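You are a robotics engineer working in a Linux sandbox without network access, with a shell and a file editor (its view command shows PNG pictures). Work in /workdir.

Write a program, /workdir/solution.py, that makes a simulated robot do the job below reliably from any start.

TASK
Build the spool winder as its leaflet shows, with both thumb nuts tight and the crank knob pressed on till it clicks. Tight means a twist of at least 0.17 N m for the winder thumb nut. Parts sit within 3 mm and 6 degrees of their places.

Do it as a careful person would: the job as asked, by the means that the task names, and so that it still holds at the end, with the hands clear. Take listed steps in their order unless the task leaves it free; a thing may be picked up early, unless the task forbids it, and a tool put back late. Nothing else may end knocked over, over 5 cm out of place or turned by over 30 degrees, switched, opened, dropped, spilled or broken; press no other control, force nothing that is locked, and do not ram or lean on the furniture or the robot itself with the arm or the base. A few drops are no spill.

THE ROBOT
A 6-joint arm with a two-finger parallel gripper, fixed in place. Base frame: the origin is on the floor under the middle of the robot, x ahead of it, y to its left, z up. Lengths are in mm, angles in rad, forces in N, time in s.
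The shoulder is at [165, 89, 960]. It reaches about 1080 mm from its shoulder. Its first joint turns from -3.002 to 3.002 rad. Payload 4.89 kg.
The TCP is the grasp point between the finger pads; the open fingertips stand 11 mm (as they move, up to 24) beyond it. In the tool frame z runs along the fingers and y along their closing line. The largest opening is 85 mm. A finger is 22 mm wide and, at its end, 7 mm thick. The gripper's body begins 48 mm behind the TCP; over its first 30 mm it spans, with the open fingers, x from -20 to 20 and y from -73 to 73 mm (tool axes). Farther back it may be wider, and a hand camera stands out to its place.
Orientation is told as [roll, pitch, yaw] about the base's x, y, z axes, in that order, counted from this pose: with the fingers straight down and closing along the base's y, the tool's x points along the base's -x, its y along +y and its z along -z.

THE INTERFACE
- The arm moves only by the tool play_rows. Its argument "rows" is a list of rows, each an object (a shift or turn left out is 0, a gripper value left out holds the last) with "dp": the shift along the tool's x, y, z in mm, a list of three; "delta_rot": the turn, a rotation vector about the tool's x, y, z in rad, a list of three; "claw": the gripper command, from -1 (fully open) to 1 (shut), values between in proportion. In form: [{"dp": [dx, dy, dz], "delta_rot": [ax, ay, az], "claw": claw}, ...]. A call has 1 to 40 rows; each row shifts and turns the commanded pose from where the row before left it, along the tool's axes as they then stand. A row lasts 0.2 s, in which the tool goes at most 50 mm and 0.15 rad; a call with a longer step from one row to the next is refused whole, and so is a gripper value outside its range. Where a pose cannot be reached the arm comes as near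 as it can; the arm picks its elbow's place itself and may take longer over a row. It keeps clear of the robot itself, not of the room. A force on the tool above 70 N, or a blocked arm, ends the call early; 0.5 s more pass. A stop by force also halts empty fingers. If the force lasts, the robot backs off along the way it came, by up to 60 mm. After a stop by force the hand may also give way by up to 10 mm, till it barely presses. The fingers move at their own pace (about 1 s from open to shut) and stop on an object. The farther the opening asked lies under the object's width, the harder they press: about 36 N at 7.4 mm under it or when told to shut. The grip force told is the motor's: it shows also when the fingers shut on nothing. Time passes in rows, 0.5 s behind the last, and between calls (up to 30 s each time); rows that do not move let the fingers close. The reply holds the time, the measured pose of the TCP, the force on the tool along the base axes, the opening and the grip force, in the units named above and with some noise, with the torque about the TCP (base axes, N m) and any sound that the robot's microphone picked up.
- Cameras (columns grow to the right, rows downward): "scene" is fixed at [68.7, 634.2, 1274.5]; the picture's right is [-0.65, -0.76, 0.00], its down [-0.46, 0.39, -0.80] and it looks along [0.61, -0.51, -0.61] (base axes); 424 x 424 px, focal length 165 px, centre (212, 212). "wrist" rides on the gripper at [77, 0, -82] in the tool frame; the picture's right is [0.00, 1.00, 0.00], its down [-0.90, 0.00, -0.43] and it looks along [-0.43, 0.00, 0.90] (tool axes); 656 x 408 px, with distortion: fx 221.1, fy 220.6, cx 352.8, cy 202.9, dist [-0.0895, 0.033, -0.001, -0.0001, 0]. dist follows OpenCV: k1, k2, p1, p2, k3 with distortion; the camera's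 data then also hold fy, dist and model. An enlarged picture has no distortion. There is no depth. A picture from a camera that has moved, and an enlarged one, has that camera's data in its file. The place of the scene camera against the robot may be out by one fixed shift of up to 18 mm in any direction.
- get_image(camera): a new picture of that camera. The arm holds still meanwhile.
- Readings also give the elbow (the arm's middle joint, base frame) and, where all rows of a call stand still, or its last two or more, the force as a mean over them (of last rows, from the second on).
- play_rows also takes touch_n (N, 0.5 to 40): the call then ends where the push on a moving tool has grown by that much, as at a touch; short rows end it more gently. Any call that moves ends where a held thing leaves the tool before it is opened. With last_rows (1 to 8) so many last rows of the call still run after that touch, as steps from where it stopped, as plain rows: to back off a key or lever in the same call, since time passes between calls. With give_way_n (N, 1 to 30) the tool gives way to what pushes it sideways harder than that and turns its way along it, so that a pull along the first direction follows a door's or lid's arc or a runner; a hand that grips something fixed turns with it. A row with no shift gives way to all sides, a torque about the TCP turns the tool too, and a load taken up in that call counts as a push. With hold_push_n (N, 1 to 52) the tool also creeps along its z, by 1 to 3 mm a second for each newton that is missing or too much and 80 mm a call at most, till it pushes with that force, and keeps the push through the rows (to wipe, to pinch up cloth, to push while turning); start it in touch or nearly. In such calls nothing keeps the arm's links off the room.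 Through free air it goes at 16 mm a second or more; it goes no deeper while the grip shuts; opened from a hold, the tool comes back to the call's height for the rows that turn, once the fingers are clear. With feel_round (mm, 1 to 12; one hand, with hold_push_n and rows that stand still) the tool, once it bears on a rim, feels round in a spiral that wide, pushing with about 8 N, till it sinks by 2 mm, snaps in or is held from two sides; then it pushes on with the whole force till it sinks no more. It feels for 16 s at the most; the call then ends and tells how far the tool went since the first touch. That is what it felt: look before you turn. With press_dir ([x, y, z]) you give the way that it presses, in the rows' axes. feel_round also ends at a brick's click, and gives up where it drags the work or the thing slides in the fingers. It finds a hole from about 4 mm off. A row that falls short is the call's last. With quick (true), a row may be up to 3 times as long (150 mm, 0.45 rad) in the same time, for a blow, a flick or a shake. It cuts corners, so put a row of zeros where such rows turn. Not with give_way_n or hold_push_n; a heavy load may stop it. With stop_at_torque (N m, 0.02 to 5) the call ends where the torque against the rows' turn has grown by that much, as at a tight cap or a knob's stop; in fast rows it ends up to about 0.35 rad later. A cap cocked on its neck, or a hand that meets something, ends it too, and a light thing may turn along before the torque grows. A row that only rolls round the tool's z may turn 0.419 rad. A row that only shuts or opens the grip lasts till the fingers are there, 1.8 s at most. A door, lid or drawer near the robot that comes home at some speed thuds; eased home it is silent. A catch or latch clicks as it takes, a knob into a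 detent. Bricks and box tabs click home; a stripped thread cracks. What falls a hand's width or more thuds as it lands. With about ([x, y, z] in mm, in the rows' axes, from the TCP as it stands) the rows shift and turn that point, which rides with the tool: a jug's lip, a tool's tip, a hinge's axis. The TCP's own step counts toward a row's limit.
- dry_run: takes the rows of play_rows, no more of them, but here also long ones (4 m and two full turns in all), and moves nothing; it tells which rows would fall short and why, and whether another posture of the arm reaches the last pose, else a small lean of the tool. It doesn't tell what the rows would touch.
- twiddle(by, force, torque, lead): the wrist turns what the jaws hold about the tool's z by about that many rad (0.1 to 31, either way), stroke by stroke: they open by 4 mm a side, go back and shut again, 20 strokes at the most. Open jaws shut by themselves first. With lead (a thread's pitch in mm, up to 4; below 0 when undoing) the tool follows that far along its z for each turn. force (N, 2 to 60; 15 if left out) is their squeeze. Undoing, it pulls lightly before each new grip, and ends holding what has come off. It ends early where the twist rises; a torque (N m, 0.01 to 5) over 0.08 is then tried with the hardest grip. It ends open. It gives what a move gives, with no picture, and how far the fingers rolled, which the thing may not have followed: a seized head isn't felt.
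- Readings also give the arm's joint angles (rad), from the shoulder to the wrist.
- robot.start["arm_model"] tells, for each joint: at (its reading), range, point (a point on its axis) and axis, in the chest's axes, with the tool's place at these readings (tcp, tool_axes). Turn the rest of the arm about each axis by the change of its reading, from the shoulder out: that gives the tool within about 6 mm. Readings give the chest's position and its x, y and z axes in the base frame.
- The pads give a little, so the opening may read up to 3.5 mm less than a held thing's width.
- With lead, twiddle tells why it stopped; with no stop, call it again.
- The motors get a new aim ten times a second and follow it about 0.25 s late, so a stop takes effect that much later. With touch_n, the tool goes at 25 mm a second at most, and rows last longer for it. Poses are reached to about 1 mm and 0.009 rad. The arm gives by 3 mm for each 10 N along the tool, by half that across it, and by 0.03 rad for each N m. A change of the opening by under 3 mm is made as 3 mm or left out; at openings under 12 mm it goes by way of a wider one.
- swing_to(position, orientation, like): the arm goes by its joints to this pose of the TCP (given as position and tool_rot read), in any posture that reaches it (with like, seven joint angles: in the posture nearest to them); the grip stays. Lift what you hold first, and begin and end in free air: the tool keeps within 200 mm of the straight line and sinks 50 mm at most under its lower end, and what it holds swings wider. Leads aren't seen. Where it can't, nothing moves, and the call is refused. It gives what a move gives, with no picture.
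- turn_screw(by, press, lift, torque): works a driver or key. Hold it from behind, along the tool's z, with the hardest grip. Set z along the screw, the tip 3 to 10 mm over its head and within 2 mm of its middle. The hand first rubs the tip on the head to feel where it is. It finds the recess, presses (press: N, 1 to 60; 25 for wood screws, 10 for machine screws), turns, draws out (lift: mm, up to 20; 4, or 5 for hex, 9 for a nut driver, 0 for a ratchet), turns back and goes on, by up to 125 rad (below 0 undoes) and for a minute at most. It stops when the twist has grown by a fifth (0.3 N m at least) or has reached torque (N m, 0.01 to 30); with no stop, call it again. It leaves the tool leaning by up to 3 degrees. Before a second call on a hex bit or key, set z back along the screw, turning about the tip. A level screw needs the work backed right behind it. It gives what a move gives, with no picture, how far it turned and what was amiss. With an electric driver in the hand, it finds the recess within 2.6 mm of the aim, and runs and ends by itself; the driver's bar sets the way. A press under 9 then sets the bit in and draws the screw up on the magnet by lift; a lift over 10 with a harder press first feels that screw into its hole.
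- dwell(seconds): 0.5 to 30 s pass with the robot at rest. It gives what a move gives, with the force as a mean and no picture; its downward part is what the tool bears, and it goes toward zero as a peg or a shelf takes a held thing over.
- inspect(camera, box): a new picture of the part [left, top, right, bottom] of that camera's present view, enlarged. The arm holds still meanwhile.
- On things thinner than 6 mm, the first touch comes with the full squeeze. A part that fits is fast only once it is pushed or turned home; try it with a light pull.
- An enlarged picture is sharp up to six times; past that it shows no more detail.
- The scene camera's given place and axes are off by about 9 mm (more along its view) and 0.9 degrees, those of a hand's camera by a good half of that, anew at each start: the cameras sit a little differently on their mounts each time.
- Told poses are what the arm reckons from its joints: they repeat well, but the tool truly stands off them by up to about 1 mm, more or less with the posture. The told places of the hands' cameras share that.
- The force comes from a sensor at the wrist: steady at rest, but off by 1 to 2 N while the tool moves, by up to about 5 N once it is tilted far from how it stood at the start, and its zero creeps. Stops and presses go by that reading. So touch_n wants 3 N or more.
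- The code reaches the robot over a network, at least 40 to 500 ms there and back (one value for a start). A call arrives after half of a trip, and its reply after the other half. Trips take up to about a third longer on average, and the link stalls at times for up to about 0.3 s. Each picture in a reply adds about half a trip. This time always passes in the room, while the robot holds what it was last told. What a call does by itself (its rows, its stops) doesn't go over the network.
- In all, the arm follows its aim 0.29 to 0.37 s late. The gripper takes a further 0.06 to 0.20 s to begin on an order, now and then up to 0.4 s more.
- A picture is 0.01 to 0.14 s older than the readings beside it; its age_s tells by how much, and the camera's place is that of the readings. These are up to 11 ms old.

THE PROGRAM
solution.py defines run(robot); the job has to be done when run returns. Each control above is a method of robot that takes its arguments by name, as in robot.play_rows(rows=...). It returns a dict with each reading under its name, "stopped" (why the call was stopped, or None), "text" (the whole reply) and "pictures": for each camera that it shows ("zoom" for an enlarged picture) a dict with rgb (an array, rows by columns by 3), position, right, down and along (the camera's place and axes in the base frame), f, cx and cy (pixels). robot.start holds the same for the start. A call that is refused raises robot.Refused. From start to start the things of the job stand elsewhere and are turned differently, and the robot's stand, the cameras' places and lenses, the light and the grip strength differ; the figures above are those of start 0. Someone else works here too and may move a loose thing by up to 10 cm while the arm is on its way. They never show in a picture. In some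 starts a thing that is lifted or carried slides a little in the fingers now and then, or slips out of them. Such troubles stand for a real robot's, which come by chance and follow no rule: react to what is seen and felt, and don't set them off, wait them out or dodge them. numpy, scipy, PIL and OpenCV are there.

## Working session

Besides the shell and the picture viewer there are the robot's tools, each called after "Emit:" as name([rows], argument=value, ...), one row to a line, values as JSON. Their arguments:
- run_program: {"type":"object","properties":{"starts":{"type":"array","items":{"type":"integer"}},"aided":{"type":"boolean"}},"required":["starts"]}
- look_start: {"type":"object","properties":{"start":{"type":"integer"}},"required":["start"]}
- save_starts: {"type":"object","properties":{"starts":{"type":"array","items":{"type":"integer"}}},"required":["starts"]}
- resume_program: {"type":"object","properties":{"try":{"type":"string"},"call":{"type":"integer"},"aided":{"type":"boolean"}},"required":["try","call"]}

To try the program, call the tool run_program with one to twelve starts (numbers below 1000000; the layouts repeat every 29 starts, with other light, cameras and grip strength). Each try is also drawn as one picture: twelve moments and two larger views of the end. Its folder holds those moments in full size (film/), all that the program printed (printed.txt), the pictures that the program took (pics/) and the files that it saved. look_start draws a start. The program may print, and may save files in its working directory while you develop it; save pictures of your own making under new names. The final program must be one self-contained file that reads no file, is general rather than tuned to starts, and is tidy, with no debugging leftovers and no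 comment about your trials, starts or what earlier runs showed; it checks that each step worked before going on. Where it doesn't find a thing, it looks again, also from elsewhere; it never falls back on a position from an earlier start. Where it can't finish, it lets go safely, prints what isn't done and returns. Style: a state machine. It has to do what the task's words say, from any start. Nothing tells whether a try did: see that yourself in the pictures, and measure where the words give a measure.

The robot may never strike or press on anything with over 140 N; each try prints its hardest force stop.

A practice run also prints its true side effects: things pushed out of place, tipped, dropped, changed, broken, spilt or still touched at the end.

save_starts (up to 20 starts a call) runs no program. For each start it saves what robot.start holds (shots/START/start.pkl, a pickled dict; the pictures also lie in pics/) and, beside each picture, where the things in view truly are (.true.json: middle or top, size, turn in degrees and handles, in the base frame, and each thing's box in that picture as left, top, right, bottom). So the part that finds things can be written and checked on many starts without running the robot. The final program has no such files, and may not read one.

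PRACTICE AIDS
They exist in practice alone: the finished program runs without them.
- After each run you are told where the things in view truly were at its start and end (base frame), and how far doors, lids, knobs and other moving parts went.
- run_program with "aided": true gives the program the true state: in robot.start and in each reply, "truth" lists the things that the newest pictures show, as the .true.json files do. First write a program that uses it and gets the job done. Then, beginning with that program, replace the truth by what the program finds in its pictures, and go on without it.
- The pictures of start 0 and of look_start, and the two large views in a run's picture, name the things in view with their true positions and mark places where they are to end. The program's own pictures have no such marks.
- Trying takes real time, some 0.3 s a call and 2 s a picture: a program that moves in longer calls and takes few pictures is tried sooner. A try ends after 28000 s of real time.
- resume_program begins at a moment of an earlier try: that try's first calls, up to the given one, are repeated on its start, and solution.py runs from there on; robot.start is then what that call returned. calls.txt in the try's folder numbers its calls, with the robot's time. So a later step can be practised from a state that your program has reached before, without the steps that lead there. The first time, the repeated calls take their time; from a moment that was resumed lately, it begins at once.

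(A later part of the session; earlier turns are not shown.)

```bash
cd /workdir; ls; ls dev; wc -l dev/p*.py; cat dev/mk.sh; ls runs/033_start36 runs/033_start36/pics | head -80; tail -5 runs/033_start36/calls.txt
```

```text
__pycache__
dev
pics
runs
shots
solution.py
start0
tmp
devlib.py
e3.py
inhand_data.py
inhand_fit.py
lg.sh
mc_edge.py
mc_plan.py
mk.sh
mont.py
ov.py
p1_core.py
p2_vision.py
p3_kit.py
p4_parts.py
p5_world.py
p6_find.py
p7_gauge.py
p8_grasp.py
p9_hand.py
pa_job.py
resume.py
resume2.py
stress.py
sub.py
t_kit.py
t_survey.py
v.py
   377 dev/p1_core.py
   380 dev/p2_vision.py
   132 dev/p3_kit.py
   117 dev/p4_parts.py
   214 dev/p5_world.py
   195 dev/p6_find.py
   191 dev/p7_gauge.py
   246 dev/p8_grasp.py
   261 dev/p9_hand.py
   446 dev/pa_job.py
  2559 total
#!/bin/bash
# usage: mk.sh [patch.py]   (dev build)
cd /workdir; cat dev/p[0-9a-z]_*.py dev/devlib.py $1 > solution.py; python3 -m py_compile solution.py && echo built
runs/033_start36:
calls.txt
film
film.png
log.txt
pics
printed.txt
solution.py

runs/033_start36/pics:
000_scene.json
000_scene.png
000_wrist.json
000_wrist.png
003_zoom.json
003_zoom.png
006_zoom.json
006_zoom.png
008_zoom.json
008_zoom.png
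012_zoom.json
012_zoom.png
014_zoom.json
014_zoom.png
018_zoom.json
018_zoom.png
022_zoom.json
022_zoom.png
024_zoom.json
024_zoom.png
027_zoom.json
027_zoom.png
031_zoom.json
031_zoom.png
034_zoom.json
034_zoom.png
037_zoom.json
037_zoom.png
039_zoom.json
039_zoom.png
042_zoom.json
042_zoom.png
045_zoom.json
045_zoom.png
048_zoom.json
048_zoom.png
051_zoom.json
051_zoom.png
054_zoom.json
054_zoom.png
057_zoom.json
057_zoom.png
061_zoom.json
061_zoom.png
064_zoom.json
064_zoom.png
49 71.2 s play_rows
50 71.3 s inspect
51 73.3 s play_rows
52 74.4 s play_rows
53 74.5 s inspect
```

```bash
cd /workdir; cat dev/p6_find.py
```

```text
# ----------------------------------------------------------------------------- finding the parts

SEARCHED_X, SEARCHED_Y = (-510.0, 500.0), (-228.0, 310.0)


def attitudes(kind, tilts, count):
    """Rotations with the part's axis at these tilts, each in that many directions."""
    spins = np.arange(24) * np.pi / 12 if kind.spin > np.pi else [0.0]
    for tilt in tilts:
        if kind.reversible and tilt > np.pi / 2:
            continue
        ways = 1 if np.sin(tilt) < 0.01 else count
        for way in range(ways // 2 if kind.reversible and tilt == np.pi / 2 else ways):
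            for spin in spins:
                yield turn(heading(2 * np.pi * way / ways) * tilt) @ turn(UP * spin)


class Survey:
    """Finds the missing parts roughly in a set of pictures of the table.

    Parts of the fallen kinds may rest any way up, and on top of other things. Where earlier
    pictures from the same places are given, such parts are looked for in what has changed.
    """

    def __init__(self, world, pictures, fallen, earlier=()):
        self.world, self.pictures, self.kit, self.fallen = world, pictures, world.kit, fallen
        self.earlier, self.terrain = dict(zip(pictures, earlier)), world.terrain()

    def known_solids(self):
        return [part.pose.apply(corners) for part in self.world.parts for corners in part.kind.bulk.corners]

    def levels(self, kind, points):
        return np.rint(self.terrain.levels(points)) if kind in self.fallen else self.world.ground(points)

    def views_of(self, point):
        """The pictures that show this point, the best first."""
        def border(picture):
            pixel = picture.project(point)
            return np.minimum(pixel, picture.size - pixel).min() / picture.scale_at(point)

        ranked = sorted(self.pictures, key=lambda p: -min(border(p), 50.0) - 40.0 * unit(p.camera.p - point)[2])
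        return ranked[:1] + [picture for picture in ranked[1:3] if border(picture) > 12.0]

    def regions(self, picture, colour):
        """The masks' regions of this colour that no known thing explains."""
        scale = picture.f / (picture.camera.p[2] - self.kit.p[2])
        known = self.known_solids()
        if colour == "black":
            value = picture.smooth.max(2)
            ground = cv2.morphologyEx(value, cv2.MORPH_CLOSE, np.ones((int(45 * scale),) * 2, np.uint8))
            mask = (value < 0.55 * ground) & (value - picture.smooth.min(2) < 0.45 * value)
            known.append(self.kit.apply(RACK.vertices))
        else:
            mask = likeness(picture.smooth, colour) > 0.5
        mask = (mask & ~picture.covered(known, 1.0)).astype(np.uint8)
        for operation, size in ((cv2.MORPH_CLOSE, 3.0), (cv2.MORPH_OPEN, 7.0)):
            disc = cv2.getStructuringElement(cv2.MORPH_ELLIPSE, (int(size * scale) | 1,) * 2)
            mask = cv2.morphologyEx(mask, operation, disc)
        return blobs(mask, 60 * scale ** 2)

    def changes(self, picture):
        """The mask of the pixels near which the picture differs from the earlier one, known parts aside."""
        if picture not in self.earlier:
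            return np.ones(picture.size[::-1], np.uint8)
        before, scale = self.earlier[picture], picture.f / (picture.camera.p[2] - self.kit.p[2])
        pixels = np.stack(np.meshgrid(*map(np.arange, picture.size)), -1)
        old = sample(before.smooth, before.project(picture.on_level(pixels, self.kit.p[2] + BOARD)))
        slack, least, near = (np.ones((int(size * scale) | 1,) * 2, np.uint8) for size in (5.0, 2.5, 26.0))
        change = np.maximum(picture.smooth - cv2.dilate(old, slack), cv2.erode(old, slack) - picture.smooth) / (old + 30.0)
        mask = (change.max(2) > 0.12) & ~picture.covered(self.known_solids(), 2.0)
        return cv2.dilate(cv2.morphologyEx(mask.astype(np.uint8), cv2.MORPH_OPEN, least), near)

    def searched(self, points):
        local = self.kit.inverse().apply(points)
        return ((local[..., 0] > SEARCHED_X[0]) & (local[..., 0] < SEARCHED_X[1])
                & (local[..., 1] > SEARCHED_Y[0]) & (local[..., 1] < SEARCHED_Y[1])
                & np.any([picture.contains(picture.project(points)) for picture in self.pictures], axis=0))

    def resting_poses(self, kind, point, reach):
        """The ways that the part may stand, lie or lean on the board's edge about here."""
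        grounds = self.levels(kind, [point] + [point + reach * heading(a) for a in np.arange(8) * np.pi / 4])
        levels, counts = np.unique(grounds, return_counts=True)
        turns = [*attitudes(kind, (0.0,), 1)]
        if kind.lies:
            turns += attitudes(kind, (np.pi / 2,), max(12, 2 * int(0.8 * kind.radius)))
        if kind in self.fallen and kind.radius < 55.0:
            turns += attitudes(kind, (0.9, 1.3, 1.9, 2.3, np.pi), 4 if kind.spin > np.pi else 12)
        if kind.spin < np.pi and np.ptp(grounds) > 1.0:
            turns += attitudes(kind, (min(0.6, 7.0 / kind.radius),), 4)
        return [rest_on(kind, self.kit.R @ R, vec(*point[:2], level)) for R in turns
                for level in levels[np.argsort(-counts)[:3]]]

    def carried(self, kind, pose):
        """Whether the part at this pose rests on something, neither floating nor sunk."""
        points = pose.apply(kind.points)
        return -5.0 < (points[:, 2] - self.levels(kind, points)).min() < 3.0

    def fit_near(self, kind, point):
        """The best resting pose of the part with its centre about here."""
        pictures, reach = self.views_of(point), 7.0 + 0.3 * kind.radius
        blockers = self.world.blockers(point)[1:]
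        maps = edge_maps(pictures, kind.shape.colour, point, kind.radius + reach)
        ranked = search(kind.shape, self.resting_poses(kind, point, kind.radius), grid(span(reach, 0.6), span(reach, 0.6), [0]), maps)
        ranked.sort(key=lambda item: not self.carried(kind, item[1]))
        fits = [refine(kind.shape, pose, pictures, (2, 2, 0.3, 0.03, 0.03, 0.15), pivot=kind.centre, blockers=blockers)
                for _, pose in ranked[:4]]
        return max(fits, key=lambda fit: fit.quality)

    def by_colour(self, kinds):
        """Fits of these kinds of one colour to the regions of that colour."""
        regions, found, seen = [], [], []
        for picture in self.pictures:
            for pixels in self.regions(picture, kinds[0].shape.colour):
                flat = picture.on_level(pixels, self.kit.p[2] - 8.0)
                if kinds[0] in self.fallen:
                    flat = picture.on_level(pixels, self.terrain.hit(picture.camera.p, flat.mean(0))[2])
                regions.append((picture.contains(pixels).all(), flat))
        for _, flat in sorted(regions, key=lambda region: (not region[0], -len(region[1]))):
            middle, extent = flat.mean(0), np.ptp(flat, axis=0).max()
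            if self.searched(middle) and all(norm(middle - other) > 0.4 * size for other, size in seen):
                seen.append((middle, extent))
                found += [(kind, self.fit_near(kind, middle)) for kind in kinds
                          if 0.6 * kind.radius < extent < 2.6 * kind.radius + 8.0]
        return found

    def by_outline(self, kind):
        """Fits of a part that only its edges tell from what lies under it."""
        size = 40.0 + min(kind.radius, 25.0)
        cells = self.kit.apply(grid(np.arange(*SEARCHED_X, size) + size / 2, np.arange(*SEARCHED_Y, size) + size / 2, [BOARD]))
        shifts = grid(span(size / 2 + 1, 0.7), span(size / 2 + 1, 0.7), [0]) @ self.kit.R.T
        views, hints = [self.views_of(cell)[0] for cell in cells], []
        for picture in self.pictures:
            maps, changes = [EdgeMaps(picture, kind.shape.colour, self.kit.p)], self.changes(picture)
            for cell in (cell for cell, view in zip(cells, views) if view is picture):
                changed = sample(changes, picture.project(cell + shifts + UP * 10.0)[None])[0] > 0
                free = shifts[self.vacant(cell + shifts) & changed]
                if len(free):
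                    hints.append(search(kind.shape, self.resting_poses(kind, cell, 0.7 * size), free, maps)[0])
        hints.sort(key=lambda hint: -hint[0])
        fits = [self.fit_near(kind, pose.apply(kind.centre)) for _, pose in hints[:16]]
        return [(kind, Fit(fit.pose, fit.quality - self.doubt(kind, fit.pose), fit.share)) for fit in fits]

    def doubt(self, kind, pose):
        """What fitted as well in the earlier pictures, or does so when shifted aside, is no part."""
        views = self.views_of(pose.apply(kind.centre))
        if self.earlier:
            return judge(kind.shape, pose, [self.earlier[view] for view in views]).quality
        ways = [self.kit.R @ heading(k * np.pi / 2) for k in range(4)] + [pose.axis, -pose.axis] * (pose.tilt > 1.0)
        return 0.7 * max(judge(kind.shape, pose.shifted(1.8 * kind.radius * way), views).quality for way in ways)

    def vacant(self, points):
        """Which of the points lie neither on a known part nor on the plate's lettering."""
        x, y, _ = self.kit.inverse().apply(points).T
        free = self.searched(points)
        if self.earlier:
            return free
        free &= ~((x > 10.0) & (x < 130.0) & (y > -52.0) & (y < -22.0))
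        for part in self.world.parts:
            local = part.pose.apply(part.kind.points) @ self.kit.R - self.kit.p @ self.kit.R
            free &= ~((x > local[:, 0].min() - 2) & (x < local[:, 0].max() + 2) & (y > local[:, 1].min() - 2) & (y < local[:, 1].max() + 2))
        return free

    def adopt(self, found, least, doubted):
        """Takes the best fits as parts, as many of each look as the kit holds."""
        for kind, fit in sorted(found, key=lambda item: -item[1].quality):
            part = Part(kind, fit.pose, fallen=kind in self.fallen)
            if (fit.quality > least and self.world.lacks(kind) and not any(other.overlaps(part) for other in self.world.parts)
                    and not any(other.kind in lookalikes(kind) and norm(other.centre - part.centre) < 8.0 for other in doubted)):
                self.world.parts.append(part)
                LOG("adopt", kind.name, "%.2f" % fit.quality, self.kit.inverse().apply(part.centre).round(), "tilt %.0f" % np.degrees(part.pose.tilt)) if self.fallen else None

    def cloths(self):
        """The height of the cloths, as heaps over the large orange and teal patches."""
        cover = np.zeros(Terrain.SIZE, np.uint8)
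        known = self.known_solids()
        for picture in self.pictures:
            hue = np.maximum(likeness(picture.smooth, "rust"), likeness(picture.smooth, "teal")) > 0.5
            rows, columns = np.nonzero(hue & ~picture.covered(known, 4.0))
            local = self.kit.inverse().apply(picture.on_level(np.column_stack([columns, rows]), self.kit.p[2] - 10.0))
            local = local[(np.abs(local[:, 0] - np.mean(BOARD_X)) > np.ptp(BOARD_X) / 2 + 10.0) | (local[:, 1] > BOARD_Y[1] + 10.0)]
            cells = np.clip(np.rint(local[:, :2] - Terrain.CORNER).astype(int), 0, np.array(Terrain.SIZE[::-1]) - 1)
            cover[cells[:, 1], cells[:, 0]] = 1
        cover = cv2.morphologyEx(cover, cv2.MORPH_CLOSE, np.ones((5, 5), np.uint8))
        cover = cv2.morphologyEx(cover, cv2.MORPH_OPEN, np.ones((11, 11), np.uint8))
        return TABLE + np.minimum(2.0 * cv2.distanceTransform(cover, cv2.DIST_L2, 3), 75.0)

    def run(self, doubted):
        for kinds in ([CRANK_GEAR, CRANK], [DOUBLE_GEAR], [IDLER_GEAR], [SPINDLE_GEAR], [NUT], [ROLLER], [PILLAR, KNOB],
                      [POST], [BRIDGE]):
            if any(map(self.world.lacks, kinds)):
                self.adopt(self.by_colour([*filter(self.world.lacks, kinds)]), 0.15, doubted)
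        for kind in filter(self.world.lacks, (HUB, SPACER, AXLE) + (PILLAR, KNOB) * bool(self.earlier)):
            self.adopt(self.by_outline(kind), 0.2, doubted)
```

```bash
cd /workdir; cat dev/pa_job.py; cat dev/devlib.py
```

```text
# ----------------------------------------------------------------------------- the job

@dataclass(eq=False)
class Fixture:
    """A hole's mouth or a stud's top on the base plate."""
    shape: Shape
    place: np.ndarray


@dataclass(eq=False)
class Step:
    """One part of the leaflet: what it goes on, its foot's height over the plate, and how it is fitted."""
    kind: Kind
    supports: list
    level: float
    fit: object
    part: Part = None


def leaflet():
    studs = [Fixture(STUD, place + UP * 58.0) for place in STUDS]
    axles = [Step(AXLE, [Fixture(Shape().bore(4.05, 0.0), hole)], -11.6, Hand.fit_pin) for hole in AXLE_HOLES]
    spacers = [Step(SPACER, [axle], 0.0, Hand.fit_loose) for axle in axles[2:]]
    gears = [Step(kind, [axle], level, Hand.fit_gear) for kind, axle, level in zip(
        (CRANK_GEAR, DOUBLE_GEAR, IDLER_GEAR, SPINDLE_GEAR), axles, (0.3, 0.3, 12.2, 12.2))]
    pillars = [Step(PILLAR, [stud], 0.0, Hand.fit_loose) for stud in studs]
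    bridge = Step(BRIDGE, studs, 34.2, Hand.fit_loose)
    nuts = [Step(NUT, [stud], 43.8, Hand.slide_home) for stud in studs]
    crank = Step(CRANK, [gears[0]], 45.4, Hand.fit_crank)
    hub = Step(HUB, [gears[3]], 45.3, Hand.fit_hub)
    post = Step(POST, [Fixture(Shape().bore(5.05, 0.0), POST_HOLE)], -10.7, Hand.fit_pin)
    knob = Step(KNOB, [crank], 56.0, Hand.fit_knob)
    roller = Step(ROLLER, [post], 86.6, Hand.fit_loose)
    return [*axles, *spacers, *gears, *pillars, bridge, *nuts, crank, hub, post, knob, roller]


PATIENCE = 30         # grasps, searches and setbacks in one step before the job is given up


class State(Enum):
    FIND_KIT = auto()
    CALIBRATE = auto()
    SURVEY = auto()
    TOUCH_PLATE = auto()
    NEXT_STEP = auto()
    SIGHT = auto()
    LOCATE = auto()
    SEARCH = auto()
    PLAN = auto()
    MAKE_ROOM = auto()
    SHIFT = auto()
    PICK = auto()
    FIT = auto()
    SET_DOWN = auto()
    TIGHTEN = auto()
    PRESS = auto()
    CHECK = auto()
    ALIGN = auto()
    RECOVER = auto()
    LEAVE = auto()
    DONE = auto()


class Builder:
    """The state machine. Each state is the method of its name and returns the next state."""

    def __init__(self, robot):
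        self.robot, self.arm = robot, Arm(robot)
        self.eye, self.kin = Eye(robot, self.arm), self.arm.kin
        self.world = World(self.kin, None)
        self.pilot = Pilot(self.arm, self.eye, self.world)
        self.gauge = Gauge(self.pilot)
        self.hand = Hand(self.gauge)
        self.steps, self.sightings, self.tiles, self.doubted, self.fallen = leaflet(), [], [], [], set()
        self.step = self.part = self.seat = self.sighted = self.travel = None
        self.grasp = self.fastening = self.lost_at = None
        self.surveys = self.searches = self.attempts = self.detours = 0
        self.parking = self.level_known = False

    def run(self):
        state = State.FIND_KIT
        while state is not State.DONE:
            self.attempts += state in (State.PLAN, State.SEARCH, State.ALIGN, State.RECOVER)
            if self.attempts > PATIENCE:
                state = State.LEAVE
            TAG(state, self)
            try:
                state = getattr(self, state.name.lower())()
            except (Setback, self.robot.Refused, ValueError, cv2.error) as trouble:
                print("Setback in %s: %s" % (state.name, trouble))
                LOG(traceback.format_exc()[-900:]) if not isinstance(trouble, Setback) else None
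                state = State.DONE if state is State.LEAVE else State.RECOVER
        undone = [step.kind.name for step in self.steps if step.part is None]
        print("Not done: " + ", ".join(undone) if undone else "The spool winder is built.")

    @property
    def away(self):
        return bearing(self.world.kit.R[:, 1])

    def find_kit(self):
        arm, eye, origin = self.arm, self.eye, self.kin.origin
        first, level = self.kin.azimuth(arm.pose.p), max(arm.pose.p[2], origin[2] + 150.0)
        self.pilot.go(arm.line(arm.aim, arm.aim.shifted(UP * (level - arm.aim.p[2])), 40.0))
        for side in (0.0, 0.7, -0.7, 1.3, -1.3):
            tool = Pose(origin * vec(1, 1, 0) + heading(first + side) * 470.0 + UP * level, tool_rotation(first + side, -0.15))
            self.pilot.go(arm.arc(arm.aim, tool), opening=MAX_OPENING, rest=1)
            bridge = spot_bridge(eye.take([0, 0, *eye.size]), origin)
            if bridge is None:
                continue
            self.pilot.go(arm.arc(arm.aim, eye.viewpoint(bridge.apply([0, 80, 0]), bearing(bridge.R[:, 1]), 0.25, 400.0, 0.1)), rest=1)
            picture = eye.frame(bridge.apply(grid((-220, 220), (-50, 230), [0])))
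            self.world.kit = spot_plate(picture, bridge.p[2])
            if self.world.kit is not None:
                eye.gains = white_balance(picture, self.world.kit)
                return State.CALIBRATE
        raise Setback("the winder's base is not in sight")

    def calibrate(self):
        """Finds the camera's mounting error and the kit frame from many views of the plate's holes."""
        kit, terrain, self.sightings = self.world.kit, self.world.terrain(), []
        for x, y, side, slant, distance in ((-170, 20, 0.0, 0.1, 400), (170, 20, 0.0, 0.1, 400), (0, 130, 0.0, 0.1, 400),
                                            (0, 20, 0.0, 0.7, 280), (0, 20, -1.4, 0.3, 210), (0, 20, 0.0, 0.35, 200),
                                            (0, 20, 1.4, 0.3, 210)):
            self.pilot.look_from(kit.apply([x, y, 0]), self.away + side, slant, distance, terrain)
            picture = self.eye.frame(kit.apply(grid((-100, 100), (-22, 75), [0])))
            pixels = plate_holes_in(picture, kit)
            if pixels is not None:
                self.sightings.append((picture, pixels))
        if len(self.sightings) < 5:
            raise Setback("the plate's holes show in only %d views" % len(self.sightings))
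        self.eye.mount_error, self.world.kit, misfit = adjust(self.sightings, kit)
        LOG("cal", len(self.sightings), self.eye.mount_error.p.round(2), self.world.kit.p.round(2), round(misfit, 3))
        if misfit > 0.6:
            raise Setback("the views of the plate disagree by %.1f mm" % misfit)
        kit = self.world.kit
        self.world.parts = [Part(kind, Pose(kit.apply(place), kit.R)) for kind, place in (
            *((AXLE, place) for place in RACK_PLACES[:4]), (POST, RACK_PLACES[4] + UP * 3.0), (BRIDGE, BRIDGE_REST))]
        return State.SURVEY

    def tile_picture(self, middle):
        return self.eye.frame(middle + grid((-175, 175), (-122, 122), [0]) @ self.world.kit.R.T)

    def survey(self):
        """Looks down on the whole table, tile by tile, each time from slightly different places."""
        terrain, tiles = self.world.terrain(), []
        shift = 25.0 * heading(2.4 * self.surveys) * bool(self.surveys)
        self.surveys += 1
        for column, x in enumerate((-345, -115, 115, 345)):
            for y in (-140, 30, 200)[::1 if column % 2 else -1]:
                middle = self.world.kit.apply(vec(x, y, BOARD) + shift)
                self.pilot.look_from(middle, self.away, 0.1, 400.0, terrain)
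                tiles.append((middle, self.tile_picture(middle)))
        survey = Survey(self.world, [picture for _, picture in tiles], self.fallen)
        survey.run(self.doubted)
        LOG("survey", len(self.world.parts))
        self.world.cloths, self.tiles = survey.cloths(), self.tiles or tiles
        return State.LOCATE if self.level_known else State.TOUCH_PLATE

    def touch_plate(self):
        """Takes the plate's height from a light touch of the fingertips on a bare part of it."""
        arm, kit, terrain, opening = self.arm, self.world.kit, self.world.terrain(), 20.0
        tools = [Pose(kit.apply([x, 28.0, fingertip(opening)]), tool_rotation(self.away)) for x in (10, 60, -50, 100, -100)]
        tool = next((tool for tool in tools if terrain.hand_gap(tool, opening, terrain.ROOMY) > -1.0), None)
        if tool is None:
            raise Setback("no bare place on the plate")
        self.pilot.travel(tool.shifted(UP * 8.0), terrain, opening=opening)
        touched = arm.move(tool.shifted(UP * -6.0), step=1.5, touch_n=4.0)
        level = arm.pose.p[2] - fingertip(opening)
        self.pilot.go(arm.line(arm.aim, tool.shifted(UP * 20.0), 10.0))
        if not touched or abs(level - kit.p[2]) > 4.0:
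            raise Setback("the plate is not felt where it is seen")
        self.eye.mount_error, self.world.kit, misfit = adjust(self.sightings, kit, level)
        LOG("cal", self.eye.mount_error.p.round(2), self.world.kit.p.round(2), round(misfit, 3))
        for part in self.world.parts:
            part.pose = part.pose.shifted(self.world.kit.p - kit.p)
        for _, picture in self.tiles:
            picture.camera = picture.told @ self.eye.mount_error
        self.level_known = True
        return State.NEXT_STEP

    def next_step(self):
        self.step = next((step for step in self.steps if step.part is None), None)
        self.searches = self.attempts = self.detours = self.arm.clicks = 0
        self.seat = self.fastening = None
        return State.SIGHT if self.step else State.LEAVE

    def sight(self):
        """Measures the peg, pegs or hole that the step's part goes on, and from them its seat."""
        step, tops = self.step, []
        for support in step.supports:
            if isinstance(support, Fixture):
                expected = Pose(self.world.kit.apply(support.place), self.world.kit.R)
                tops.append(self.gauge.sight(support.shape, expected, np.zeros(3)).p)
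                if norm((tops[-1] - expected.p)[:2]) > 1.2:
                    self.world.follow_board((tops[-1] - expected.p) * vec(1, 1, 0))
            else:
                part = support.part
                part.pose = self.gauge.sight(part.kind.shape, part.pose, UP * part.kind.height, part)
                tops.append(part.pose.apply(part.kind.peg))
        yaw = bearing(self.world.kit.R[:, 0])
        if step.kind is BRIDGE:
            yaw = bearing(tops[1] - tops[0])
        elif step.kind is CRANK:
            yaw += wrap(bearing(step.supports[0].part.pose.R[:, 0]) - yaw, np.pi / 2)
        top = np.mean(tops, axis=0)
        self.seat = self.sighted = Pose(vec(*top[:2], self.world.kit.p[2] + step.level), turn(UP * yaw))
        self.travel = top[2] - self.seat.p[2]
        return State.LOCATE

    def locate(self):
        """Measures the nearest loose part of the step's kind, once all that has fallen is accounted for."""
        kind = self.step.kind
        unsure = [part for part in self.world.parts if part.fallen]
        loose = [part for part in self.world.parts if not part.placed and part.kind in lookalikes(kind)
                 and (part.kind is kind or not part.measured)]
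        if not unsure and (not loose or self.searches < 3 and any(map(self.world.lacks, self.fallen))):
            return State.SEARCH
        self.part = min(unsure or loose, key=lambda part: (part.kind is not kind, norm(part.centre - self.seat.p)))
        if not self.gauge.locate(self.part):
            return self.miss(self.part)
        if self.part.kind is not kind:
            return State.LOCATE
        if self.on_peg(self.part.pose) and (kind in (NUT, KNOB) or self.seated(self.part.pose)):
            return self.fasten()
        return State.PLAN

    def miss(self, part):
        """Forgets a part that is not where it was taken to be."""
        print("Looking for a missing %s." % part.kind.name)
        self.world.parts.remove(part)
        self.fallen.update(lookalikes(part.kind))
        if part.fallen and not part.measured:
            self.doubted.append(part)
        else:
            self.lost_at, self.searches = self.lost_at if part.fallen else part.centre, 0
        return State.SEARCH

    def search(self):
        """Looks for what has changed since the first survey: where a part was lost, then all over the table."""
        self.searches += 1
        if self.searches % 7 == 0:
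            self.doubted.clear()
        if self.lost_at is None or self.searches % 3 == 0:
            return State.SURVEY
        reach = 230.0 if self.searches % 3 == 1 else np.inf
        tiles = [(middle, before) for middle, before in self.tiles if norm((middle - self.lost_at)[:2]) < reach]
        terrain, pictures = self.world.terrain(), []
        for middle, before in tiles:
            self.pilot.travel(before.tool, terrain, opening=MAX_OPENING)
            pictures.append(self.tile_picture(middle))
        Survey(self.world, pictures, self.fallen, [before for _, before in tiles]).run(self.doubted)
        return State.LOCATE

    def plan_fitting(self, planner):
        kind = self.step.kind
        period = kind.spin if kind in (CRANK_GEAR, CRANK, BRIDGE) else 0.0
        drops = [drop for drop in (4.0, 9.0, 15.0) if drop < self.travel - 8.0 and kind in (SPACER, PILLAR, ROLLER)]
        return planner.plan(holds(kind), self.seat, period, [0.0] + drops)

    def plan(self):
        """Plans to fit the part at once or, failing that, to set it down where it can be taken for that."""
        planner = Planner(self.world, self.part)
        self.grasp = self.plan_fitting(planner)
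        self.parking = self.grasp is None
        if self.parking:
            self.grasp = next((plan for plan in islice(planner.parkings(), 10)
                               if self.plan_fitting(planner.supposing(plan.goal))), None)
        if not self.grasp and self.part.pose.tilt > 1.4 and not self.part.kind.lies:
            self.grasp = planner.turn_over()
        LOGPLAN(self)
        return State.PICK if self.grasp else State.MAKE_ROOM

    def make_room(self):
        """Plans to move a loose part that keeps the hand from the step's part or from its seat."""
        part, places = self.part, (self.part.centre, self.seat.p)
        stuck = not Planner(self.world, part).ways_to_park()
        self.detours += 1

        def distance(other):
            return min(norm((other.centre - place)[:2]) for place in places[:2 - stuck]) - 2.0 * other.kind.radius

        def hinders(other):
            planner = Planner(self.world, part, other)
            return bool(planner.ways_to_park() if stuck else self.plan_fitting(planner))

        near = sorted((other for other in self.world.parts if other is not part and not other.placed
                       and distance(other) < 90.0), key=distance)[:5]
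        for other in [*filter(hinders, near)] or near * (self.detours % 2 == 0):
            if not self.gauge.locate(other):
                return self.miss(other)
            self.grasp = next(Planner(self.world, other).parkings(places), None)
            if self.grasp:
                self.part = other
                LOGPLAN(self)
                return State.PICK
        return State.SHIFT

    def shift(self):
        """Sets the part down anywhere else or, where it cannot be taken, pushes or rolls it into the open."""
        part, planner = self.part, Planner(self.world, self.part)
        self.grasp = next(planner.parkings(), None)
        LOGPLAN(self)
        if self.grasp:
            return State.PICK
        for tool, shift in planner.pushes():
            return self.moved(unit(shift) * (self.hand.push(tool, shift) - PUSH_SLACK))
        for tool, shift in planner.drags():
            self.hand.drag(tool, shift)
            return self.moved(shift / 2)
        if self.detours % 4 == 3:
            self.doubted.append(part)
            return self.miss(part)
        raise Setback("the hand has no room to take or fit the %s" % part.kind.name)

    def moved(self, shift):
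        """Has the part measured anew after it was moved by about this shift."""
        part = self.part
        part.pose, part.fallen = part.pose.shifted(shift), True
        self.lost_at = part.centre
        return State.LOCATE

    def pick(self):
        self.lost_at = self.part.centre
        self.hand.pick(self.part, self.grasp)
        return State.SET_DOWN if self.parking else State.FIT

    def fit(self):
        hand = self.hand
        hand.carry(self.travel + 4.0)
        self.step.fit(hand, self.travel)
        hand.release()
        self.seat = Pose(vec(*self.part.pose.p[:2], self.seat.p[2]), hand.goal.R)
        hand.withdraw()
        return self.fasten()

    def set_down(self):
        self.hand.carry(6.0 + self.grasp.place.drop)
        self.hand.set_down()
        self.hand.release()
        self.hand.withdraw()
        self.lost_at = self.part.centre
        return State.LOCATE

    def fasten(self):
        """The state that follows once the part is on its peg."""
        self.fastening = {NUT: State.TIGHTEN, KNOB: State.PRESS}.get(self.step.kind)
        return self.fastening or State.CHECK

    def tool_over_seat(self, height, opening):
        """The upright tool whose fingertips stand this high over the seat."""
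        return Pose(self.seat.p + UP * (height + fingertip(opening)), tool_rotation(self.kin.azimuth(self.seat.p)))

    def tighten(self):
        hand, tool = self.hand, self.tool_over_seat(4.7, NUT.width)
        height = float(np.clip(self.part.pose.p[2] - self.seat.p[2], 0.0, 8.0))
        hand.fingers_to(tool.shifted(UP * height), NUT.width + 12.0)
        self.part.pose = self.seat
        hand.run_down(tool, height)
        twist = hand.tighten(tool)
        hand.withdraw()
        if twist < LEAST_TWIST:
            raise Setback("the nut bears a twist of only %.2f N m" % twist)
        print("A thumb nut bears a twist of %.2f N m." % twist)
        return State.CHECK

    def press(self):
        if not self.arm.clicks:
            self.hand.press(self.tool_over_seat(KNOB.height, 0.0))
            self.hand.withdraw(25.0)
        if not self.arm.clicks:
            raise Setback("the knob has not clicked")
        return State.CHECK

    def on_peg(self, pose):
        return norm((pose.p - self.seat.p)[:2]) < 2.5 and pose.tilt < 0.2

    def seated(self, pose):
        return self.on_peg(pose) and abs(pose.p[2] - self.seat.p[2]) < 1.9 and pose.tilt < 0.085

    def check(self):
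        """Looks whether the part sits in its place, as sighted or as felt. The knob's place goes round with the crank."""
        part, knob = self.part, self.part.kind is KNOB
        fit = self.gauge.on_seat(part, self.seat, 14.0 if knob else 3.0)
        if fit.quality < 0.25:
            self.fastening = None
            raise Setback("the %s is not seen on its seat" % part.kind.name)
        part.pose = fit.pose
        self.seat = min(self.seat, self.sighted, key=lambda seat: norm(seat.p - fit.pose.p))
        if knob:
            crank = self.step.supports[0].part
            crank.pose = Pose(crank.pose.p, turn(UP * bearing(fit.pose.p - crank.pose.p)))
            self.seat = Pose(vec(*crank.pose.apply(CRANK.peg)[:2], self.seat.p[2]), self.seat.R)
        if not self.seated(fit.pose):
            raise Setback("the %s stands %.1f mm off its seat" % (part.kind.name, norm(fit.pose.p - self.seat.p)))
        if knob and abs(self.crank_offset) > 0.05 and self.attempts < PATIENCE - 6:
            return State.ALIGN
        part.placed, self.step.part = True, part
        return State.NEXT_STEP

    @property
    def crank_offset(self):
        """The turn that would make the crank point along the bridge, as the leaflet shows it."""
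        return wrap(bearing(self.world.kit.R[:, 0]) - bearing(self.step.supports[0].part.pose.R[:, 0]))

    def align(self):
        angle, centre = self.crank_offset, self.step.supports[0].part.pose.p
        self.hand.wind(self.tool_over_seat(8.0, KNOB.width), angle + 0.02 * np.sign(angle), centre)
        self.part.pose = self.seat = self.seat.turned(UP * angle, centre)
        self.hand.withdraw(30.0)
        return State.CHECK

    def recover(self):
        """Frees the hand after a setback and picks the state from which to try again."""
        arm, hand = self.arm, self.hand
        arm.aim = arm.pose
        if hand.holding:
            hand.put_back()
            return State.LOCATE if self.on_peg(self.part.pose) else State.SIGHT
        if hand.part is not None:
            last = arm.pose @ hand.held
            hand.let_go()
            self.lost_at = last.p
            if self.on_peg(last):
                self.part.pose = self.seat
            return State.LOCATE if norm((last.p - self.part.pose.p)[:2]) < 60.0 else self.miss(self.part)
        if not self.world.parts:
            return State.FIND_KIT
        if not self.level_known:
            return State.SURVEY
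        return self.fastening or (State.LOCATE if self.seat else State.SIGHT)

    def leave(self):
        """Lets go of what the hand may still hold, on whatever is under it, and takes the hand clear."""
        arm = self.arm
        arm.aim = arm.pose
        if self.hand.holding:
            arm.move(arm.aim.shifted(UP * -250.0), step=4.0, touch_n=4.0)
            self.hand.let_go()
        arm.move(arm.aim.shifted(UP * 60.0), step=20.0)
        return State.DONE


def run(robot):
    Builder(robot).run()


import zlib, base64, pickle, time, traceback, builtins
VERBOSE = True
_log = open('log.txt', 'w')
def LOG(*a):
    builtins.print(*a, file=_log, flush=True)
_KNOWN = ('clock','position','tool_rot','force','ft_torque','opening','finger_force','joint angles','elbow',"joints allow a turn about the tool's z of",'chest position','chest axes','mean force')
def SHOW(arm, tag):
    l = arm.reply
    ex = [x for x in l['text'].split('\n') if x.split(':')[0] not in _KNOWN and not x.startswith('truth')]
    LOG('  ', tag, 'F', np.round(l.get('mean force', l['force']), 1), 'T', l['ft_torque'], 'op', l['opening'], 't', l['clock'], ' | '.join(ex)[:400])
def LOGPLAN(b):
    g = b.grasp
    LOG("plan", b.part.kind.name, *(("cost %.2f" % g.cost, "slant %.0f" % np.degrees(np.pi - g.held.tilt), "lean %.0f %.0f" % tuple(np.degrees(np.pi - s.tool.tilt) for s in (g.pick, g.place)), "ends" * int(g.hold.by_ends), "open", g.pick.opening, g.place.opening, "drop", g.place.drop, "park" * b.parking) if g else ("NONE",)))
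def TAG(state, b):
    rec = b.robot; k = b.steps.index(b.step) if b.step else -1
    rec.tag = '%d:%s' % (k, state.name)
    if state.name in ('SIGHT', 'RECOVER', 'SURVEY', 'LEAVE', 'SEARCH'):
        LOG('==', rec.tag, b.step.kind.name if b.step else '', 'call', rec.n, 'clock', b.arm.reply['clock'], 'real %.0f' % (time.time() - rec.t0))
    if state.name == 'SIGHT':
        w = b.world; P = lambda q: (q.p, q.R)
        rec.snaps.append(dict(step=k, call=rec.n, kit=P(w.kit), m=P(b.eye.mount_error), gains=b.eye.gains,
            parts=[(p.kind.name, P(p.pose), p.placed, p.measured) for p in w.parts], steps=[s.part and w.parts.index(s.part) for s in b.steps],
            cloths=zlib.compress((w.cloths - TABLE).astype(np.uint8).tobytes()),
            start={'arm_model': rec.start['arm_model'], 'chest position': rec.start['chest position'],
                   'pictures': {'wrist': {k: v for k, v in rec.start['pictures']['wrist'].items() if k != 'rgb'}}}))
    rec.states.append((rec.tag, rec.n, [(p.kind.name, p.pose.p, p.pose.R, p.placed) for p in b.world.parts]))
class Rec:
    """dev wrapper: records zoom pictures and truth"""
    def __init__(s, robot):
        s.r = robot; s.start = robot.start; s.Refused = robot.Refused; s.shots = []; s.tag = ''; s.truth = {}; s.note(robot.start); s.op = 85; s.n = 0
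        s.t0 = time.time(); s.states = []; s.snaps = []; s.calls = []; s.peak = (0, '')
    def note(s, r):
        for t in r.get('truth') or []:
            s.truth[(t['name'], tuple(t['centre']))] = t
    def __getattr__(s, n):
        f = getattr(s.r, n)
        def g(**kw):
            r = f(**kw); s.note(r); s.n += 1
            if 'opening' in r: s.op = r['opening']
            if n == 'inspect':
                d = dict(r['pictures']['zoom']); d['rgb'] = cv2.imencode('.jpg', d['rgb'], [1, 95])[1]
                s.shots.append(dict(tag=s.tag, pic=d, op=s.op, truth=r.get('truth'), call=s.n))
            else:
                s.calls.append((s.n, s.tag, n, {k: v for k, v in kw.items() if k != 'rows'}, len(kw.get('rows', ())), r['text'][:1500]))
                ex = [x for x in r['text'].split('\n') if x.split(':')[0] not in _KNOWN and not x.startswith('truth')]
                if ex and not kw.get('touch_n') and n == 'play_rows' and not kw.get('hold_push_n'): LOG('   !! call', s.n, s.tag, ' | '.join(ex)[:300])
            return r
        return g
    def save(s, **kw):
        pickle.dump(dict(shots=s.shots, truth=list(s.truth.values()), states=s.states, snaps=s.snaps, calls=s.calls, **kw), open('shots.pkl', 'wb'))
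def run(robot):
    rec = Rec(robot)
    S = pickle.loads(base64.b64decode(SNAP)) if 'SNAP' in globals() else None
    if S:
        rec.start = {**robot.start, **S['start']}; rec.start['pictures']['wrist']['rgb'] = np.zeros((408, 656, 3)); rec.n = S['call']
    b = Builder(rec)
    if S:
        w = b.world; w.kit = Pose(*S['kit']); b.eye.mount_error = Pose(*S['m']); b.eye.gains = S['gains']; K = {k.name: k for k in STOCK}
        w.parts = [Part(K[n], Pose(*q), pl, me) for n, q, pl, me in S['parts']]
        for s, i in zip(b.steps, S['steps']): s.part = None if i is None else w.parts[i]
        w.cloths = np.frombuffer(zlib.decompress(S['cloths']), np.uint8).reshape(Terrain.SIZE).astype(np.float32) + np.float32(TABLE)
        b.level_known = True; b.find_kit = lambda: (b.survey() if "RESURVEY" in globals() else None, State.NEXT_STEP)[1]
    if 'STOP_AT' in globals():
        nxt = b.next_step
        b.next_step = lambda: State.LEAVE if b.steps[STOP_AT].part else nxt()
    def both(*a): builtins.print(*a); LOG(*a)
    globals()['print'] = both
    try:
        PATCH(b) if 'PATCH' in globals() else None
        b.run()
    except Exception:
        print(traceback.format_exc()[-700:])
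    kit = b.world.kit
    print('calls', rec.n, 'pics', len(rec.shots), 'clock', b.arm.reply['clock'], 'real %.0f' % (time.time() - rec.t0))
    rec.save(kit=kit and (kit.p, kit.R), m=(b.eye.mount_error.p, b.eye.mount_error.R), gains=b.eye.gains)
```

```bash
cd /workdir; cat dev/ov.py; cat dev/t_survey.py; cat runs/033_start36/log.txt; cat runs/033_start36/calls.txt | tr '\n' ';'; head -30 runs/033_start37/log.txt | cut -c1-200; free -m
```

```text
import sys; sys.path.insert(0,'/workdir/dev')
from mont import *
import time,glob
for _f in sorted(glob.glob('/workdir/dev/p[0-9a-z]_*.py')): exec(compile(open(_f).read(),_f,'exec'))
def pics_of(D,tag=None):
    m=Pose(*D['m'])
    return [Picture(s['pic'],m,D['gains'],s['op']) for s in D['shots'] if tag is None or s['tag']==tag]
def overlay(shape,pose,pic,k=2,blockers=(),crop=True,gain=1.2):
    im=cv2.resize((pic.rgb*gain).clip(0,255).astype(np.uint8),None,fx=k,fy=k,interpolation=cv2.INTER_CUBIC)
    if pose is not None:
      e=Edges(shape,pose,pic,blockers)
      for q,kind in zip(e.pixels,e.kinds):
        cv2.circle(im,tuple(int(v) for v in np.rint(((q+0.5)*k-0.5)*8)),12,[(0,255,0),(0,255,255),(255,255,0)][int(kind)],-1,cv2.LINE_AA,3)
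    return sq(im) if crop else im
def ortho(pics,kit,z,x=(-520,520),y=(-260,320),k=1.6):
    xs=np.arange(x[0],x[1],1/k); ys=np.arange(y[1],y[0],-1/k)
    P=kit.apply(np.stack([*np.meshgrid(xs,ys),np.full((len(ys),len(xs)),z)],-1))
    out=np.zeros(P.shape,np.float32); best=np.full(P.shape[:2],-1e9)
    for p in pics:
        q=p.project(P); w=np.minimum(q,p.size-q).min(-1)/p.size[1]; m=(w>best)&(w>0)
        im=cv2.remap(p.rgb,q[...,0].astype(np.float32),q[...,1].astype(np.float32),cv2.INTER_CUBIC)
        out[m]=im[m]; best[m]=w[m]
    return out.clip(0,255).astype(np.uint8)
def recal(D):
    kit=Pose(*D['kit'])
    sg=[(p,plate_holes_in(p,kit)) for p in pics_of(D,'calib')+pics_of(D,'tile') if p.contains(p.project(kit.apply(PLATE_HOLES)),10).sum()>=4]
    m,kit,r=adjust([s for s in sg if s[1] is not None],kit); D['m']=(m.p,m.R); D['kit']=(kit.p,kit.R); return D
def LOG(*a): print(*a)
def tagged(D,*tags):
    m=Pose(*D['m'])
    return [(s['tag'],Picture(s['pic'],m,D['gains'],s['op'])) for s in D['shots'] if any(s['tag']==t or (t.endswith(':') and s['tag'].startswith(t)) or (t.startswith(':') and s['tag'].endswith(t)) for t in tags)]
KINDS={k.name:k for k in STOCK}
def world_at(D,tag,nth=0,kin=None):
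    st=[s for s in D['states'] if s[0]==tag][nth]
    w=World(kin,Pose(*D['kit'])); w.cloths=np.full(Terrain.SIZE,TABLE,np.float32); w.parts=[Part(KINDS[n],Pose(p,R),pl) for n,p,R,pl in st[2]]; return w
def view(run,*tags,cols=4,w=330,h=300,out='/tmp/v.png',crop=True):
    D=load(run); T=tagged(D,*tags)
    mont([(sq if crop else (lambda x:x))((p.rgb*1.15).clip(0,255).astype(np.uint8)) for t,p in T],cols,out,w,h,labels=[t for t,p in T]); print(len(T))
def last_state_pose(D,tag,kind):
    return [Pose(p,R) for n,p,R,pl in [s for s in D['states'] if s[0]==tag][0][2] if n==kind.name]
exec(open('/workdir/dev/ov.py').read())
NAMES={'gear spacer':SPACER,'bridge pillar':PILLAR,'crank gear':CRANK_GEAR,'double gear':DOUBLE_GEAR,'idler gear':IDLER_GEAR,'spindle gear':SPINDLE_GEAR,'winder crank':CRANK,'spool hub':HUB,'winder thumb nut':NUT,'crank knob':KNOB,'guide roller':ROLLER}
for run in sys.argv[1:]:
    D=recal(load(run)); kit=Pose(*D['kit']); P=pics_of(D,'tile'); t0=time.time()
    w=World(None,kit); w.parts=[Part(AXLE,Pose(kit.apply(p),kit.R)) for p in RACK_PLACES[:4]]+[Part(POST,Pose(kit.apply(RACK_PLACES[4]+UP*3),kit.R)),Part(BRIDGE,Pose(kit.apply([0,-125,-6]),kit.R))]
    S=Survey(w,P); allf=[]; ad=S.adopt
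    def adopt(f,*a): allf.extend(f); ad(f,*a)
    S.adopt=adopt; S.run()
    out=[]; good=[]
    TT=[t for t in D['truth'] if t['name'] in NAMES]
    for t in TT:
        k=NAMES[t['name']]; c=np.array(t['centre'],float)
        m=[p for p in w.parts if p.kind in lookalikes(k) and norm(p.centre-c)<14]
        if not m: out.append('MISS %s %s tilt %s'%(k.name,kit.inverse().apply(c).round(),t['tilt'])); continue
        q=[f.quality for kk,f in allf if f.pose is m[0].pose][0]
        tl=np.degrees(np.arccos(m[0].pose.axis[2])); e=norm(m[0].centre-c); tt=t['tilt']
        if k.reversible: tl=min(tl,180-tl); tt=min(tt,180-tt)
        good+=['%.2f'%q]*(k is SPACER)
        if m[0].kind is not k: out.append('mixed')
        if e>4 or abs(tl-tt)>15: out.append('off %s e%.0f tilt %.0f/%s'%(k.name,e,tl,tt))
    fp=[(round(float(f.quality),2),kit.inverse().apply(f.pose.p).round()[:2].tolist()) for k,f in allf if k in (SPACER,HUB) and not any(norm(f.pose.apply(k.centre)-t['centre'])<14 for t in TT)]
    print(run[5:],len(TT),'%.0fs'%(time.time()-t0),' '.join(sorted(good)),'n',len(w.parts),out,'FP',sorted(fp,key=lambda x:-x[0])[:3],flush=True)
cal 6 [ 1.62 -3.68 -3.27] [391.28 585.65 764.69] 0.154
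== -1:SURVEY  call 22 clock 33.0 real 12
1 0.9 s play_rows;2 3.7 s play_rows;3 3.8 s inspect;4 5.8 s play_rows;5 5.8 s inspect;6 8.7 s play_rows;7 8.8 s inspect;8 9.9 s play_rows;9 13.8 s play_rows;10 13.9 s inspect;11 16.8 s play_rows;12 16.9 s inspect;13 20.2 s play_rows;14 21.6 s play_rows;15 21.6 s inspect;16 24.9 s play_rows;17 26.1 s play_rows;18 26.1 s inspect;19 29.6 s play_rows;20 29.7 s inspect;21 33.0 s play_rows;22 33.1 s inspect;23 34.4 s play_rows;24 39.3 s play_rows;25 39.4 s inspect;26 42.0 s play_rows;27 43.2 s play_rows;28 43.2 s inspect;29 45.6 s play_rows;30 45.7 s inspect;31 48.7 s play_rows;32 48.8 s inspect;33 51.2 s play_rows;34 51.3 s inspect;35 52.3 s play_rows;36 55.0 s play_rows;37 55.1 s inspect;38 58.1 s play_rows;39 58.2 s inspect;40 60.4 s play_rows;41 61.5 s play_rows;42 61.6 s inspect;43 64.2 s play_rows;44 64.3 s inspect;45 65.3 s play_rows;46 68.3 s play_rows;47 68.3 s inspect;48 69.8 s play_rows;49 71.2 s play_rows;50 71.3 s inspect;51 73.3 s play_rows;52 74.4 s play_rows;53 74.5 s inspect;cal 7 [ 0.7  -3.28 11.74] [392.08 536.18 765.31] 0.072
== -1:SURVEY  call 21 clock 35.9 real 13
survey 20
cal [ 0.7  -3.9  12.36] [392.08 536.2  764.56] 0.103
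== 0:SIGHT axle call 53 clock 119.6 real 289
sight q 0.70 [0.06 0.09 0.22] spin -0
locate axle 2 False q 0.57 lead 0.57 tilt 0
plan axle cost 0.53 slant 0 lean 0 0  open 20.0 20.0 drop 0.0 
last look q 0.58 share 0.78 [-0.18 -0.07  0.  ]
   grip F [-0.4  0.   0.1] T [-0.01, -0.06, 0.03] op 8.0 t 150.3 
in hand q 0.72 share 0.58 [ 0.05 -0.07 -0.36] [-0.1 -0.2  0. ]
aim [-0.08  0.73 15.65]
   lower gap 0.3 F [-0.2 -0.8  3. ] T [0.04, 0.02, 0.03] op 8.0 t 161.8 
   lower gap 0.3 F [ 0.1 -0.4  0.8] T [0.03, -0.01, 0.03] op 8.0 t 164.8 stopped in row 10: the force on the tool changed by as much as was asked; the commanded pose now lies on the row's line, as far
on seat q 0.71 [ 0.06 -0.29 -0.11] tilt 0.2
== 1:SIGHT axle call 83 clock 175.5 real 310
sight q 0.67 [ 0.09 -0.01 -0.15] spin -0
locate axle 2 False q 0.71 lead 0.71 tilt 0
plan axle cost 0.53 slant 0 lean 0 0  open 20.0 20.0 drop 0.0 
last look q 0.55 share 0.78 [-0.03  0.    0.01]
   grip F [ 0.5 -0.4  0.3] T [0.04, 0.09, 0.02] op 8.0 t 204.0 
in hand q 0.71 share 0.56 [-0.07 -0.03 -0.31] [ 0.  -0.3  0. ]
aim [ 0.08  0.49 15.65]
   lower gap 10.3 F [ 0.3 -0.9 -0.4] T [0.07, 0.07, 0.02] op 8.0 t 215.6 stopped in row 7: the force on the tool changed by as much as was asked; the commanded pose now lies on the row's line, as far 
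   lower gap 0.2 F [-0.7 -0.7  5.6] T [-0.04, 0.04, 0.02] op 8.0 t 218.9 
   lower gap 0.2 F [-0.1 -0.2  1.3] T [-0.01, 0.03, 0.03] op 8.0 t 221.8 stopped in row 9: the force on the tool changed by as much as was asked; the commanded pose now lies on the row's line, as far 
on seat q 0.74 [ 0.13 -0.32  0.01] tilt 0.0
== 2:SIGHT axle call 115 clock 232.3 real 332
sight q 0.71 [-0.1   0.1   0.09] spin -0
locate axle 2 False q 0.70 lead 0.70 tilt 0
               total        used        free      shared  buff/cache   available
Mem:            3984         383        3404          13         443        3601
Swap:              0           0           0
```

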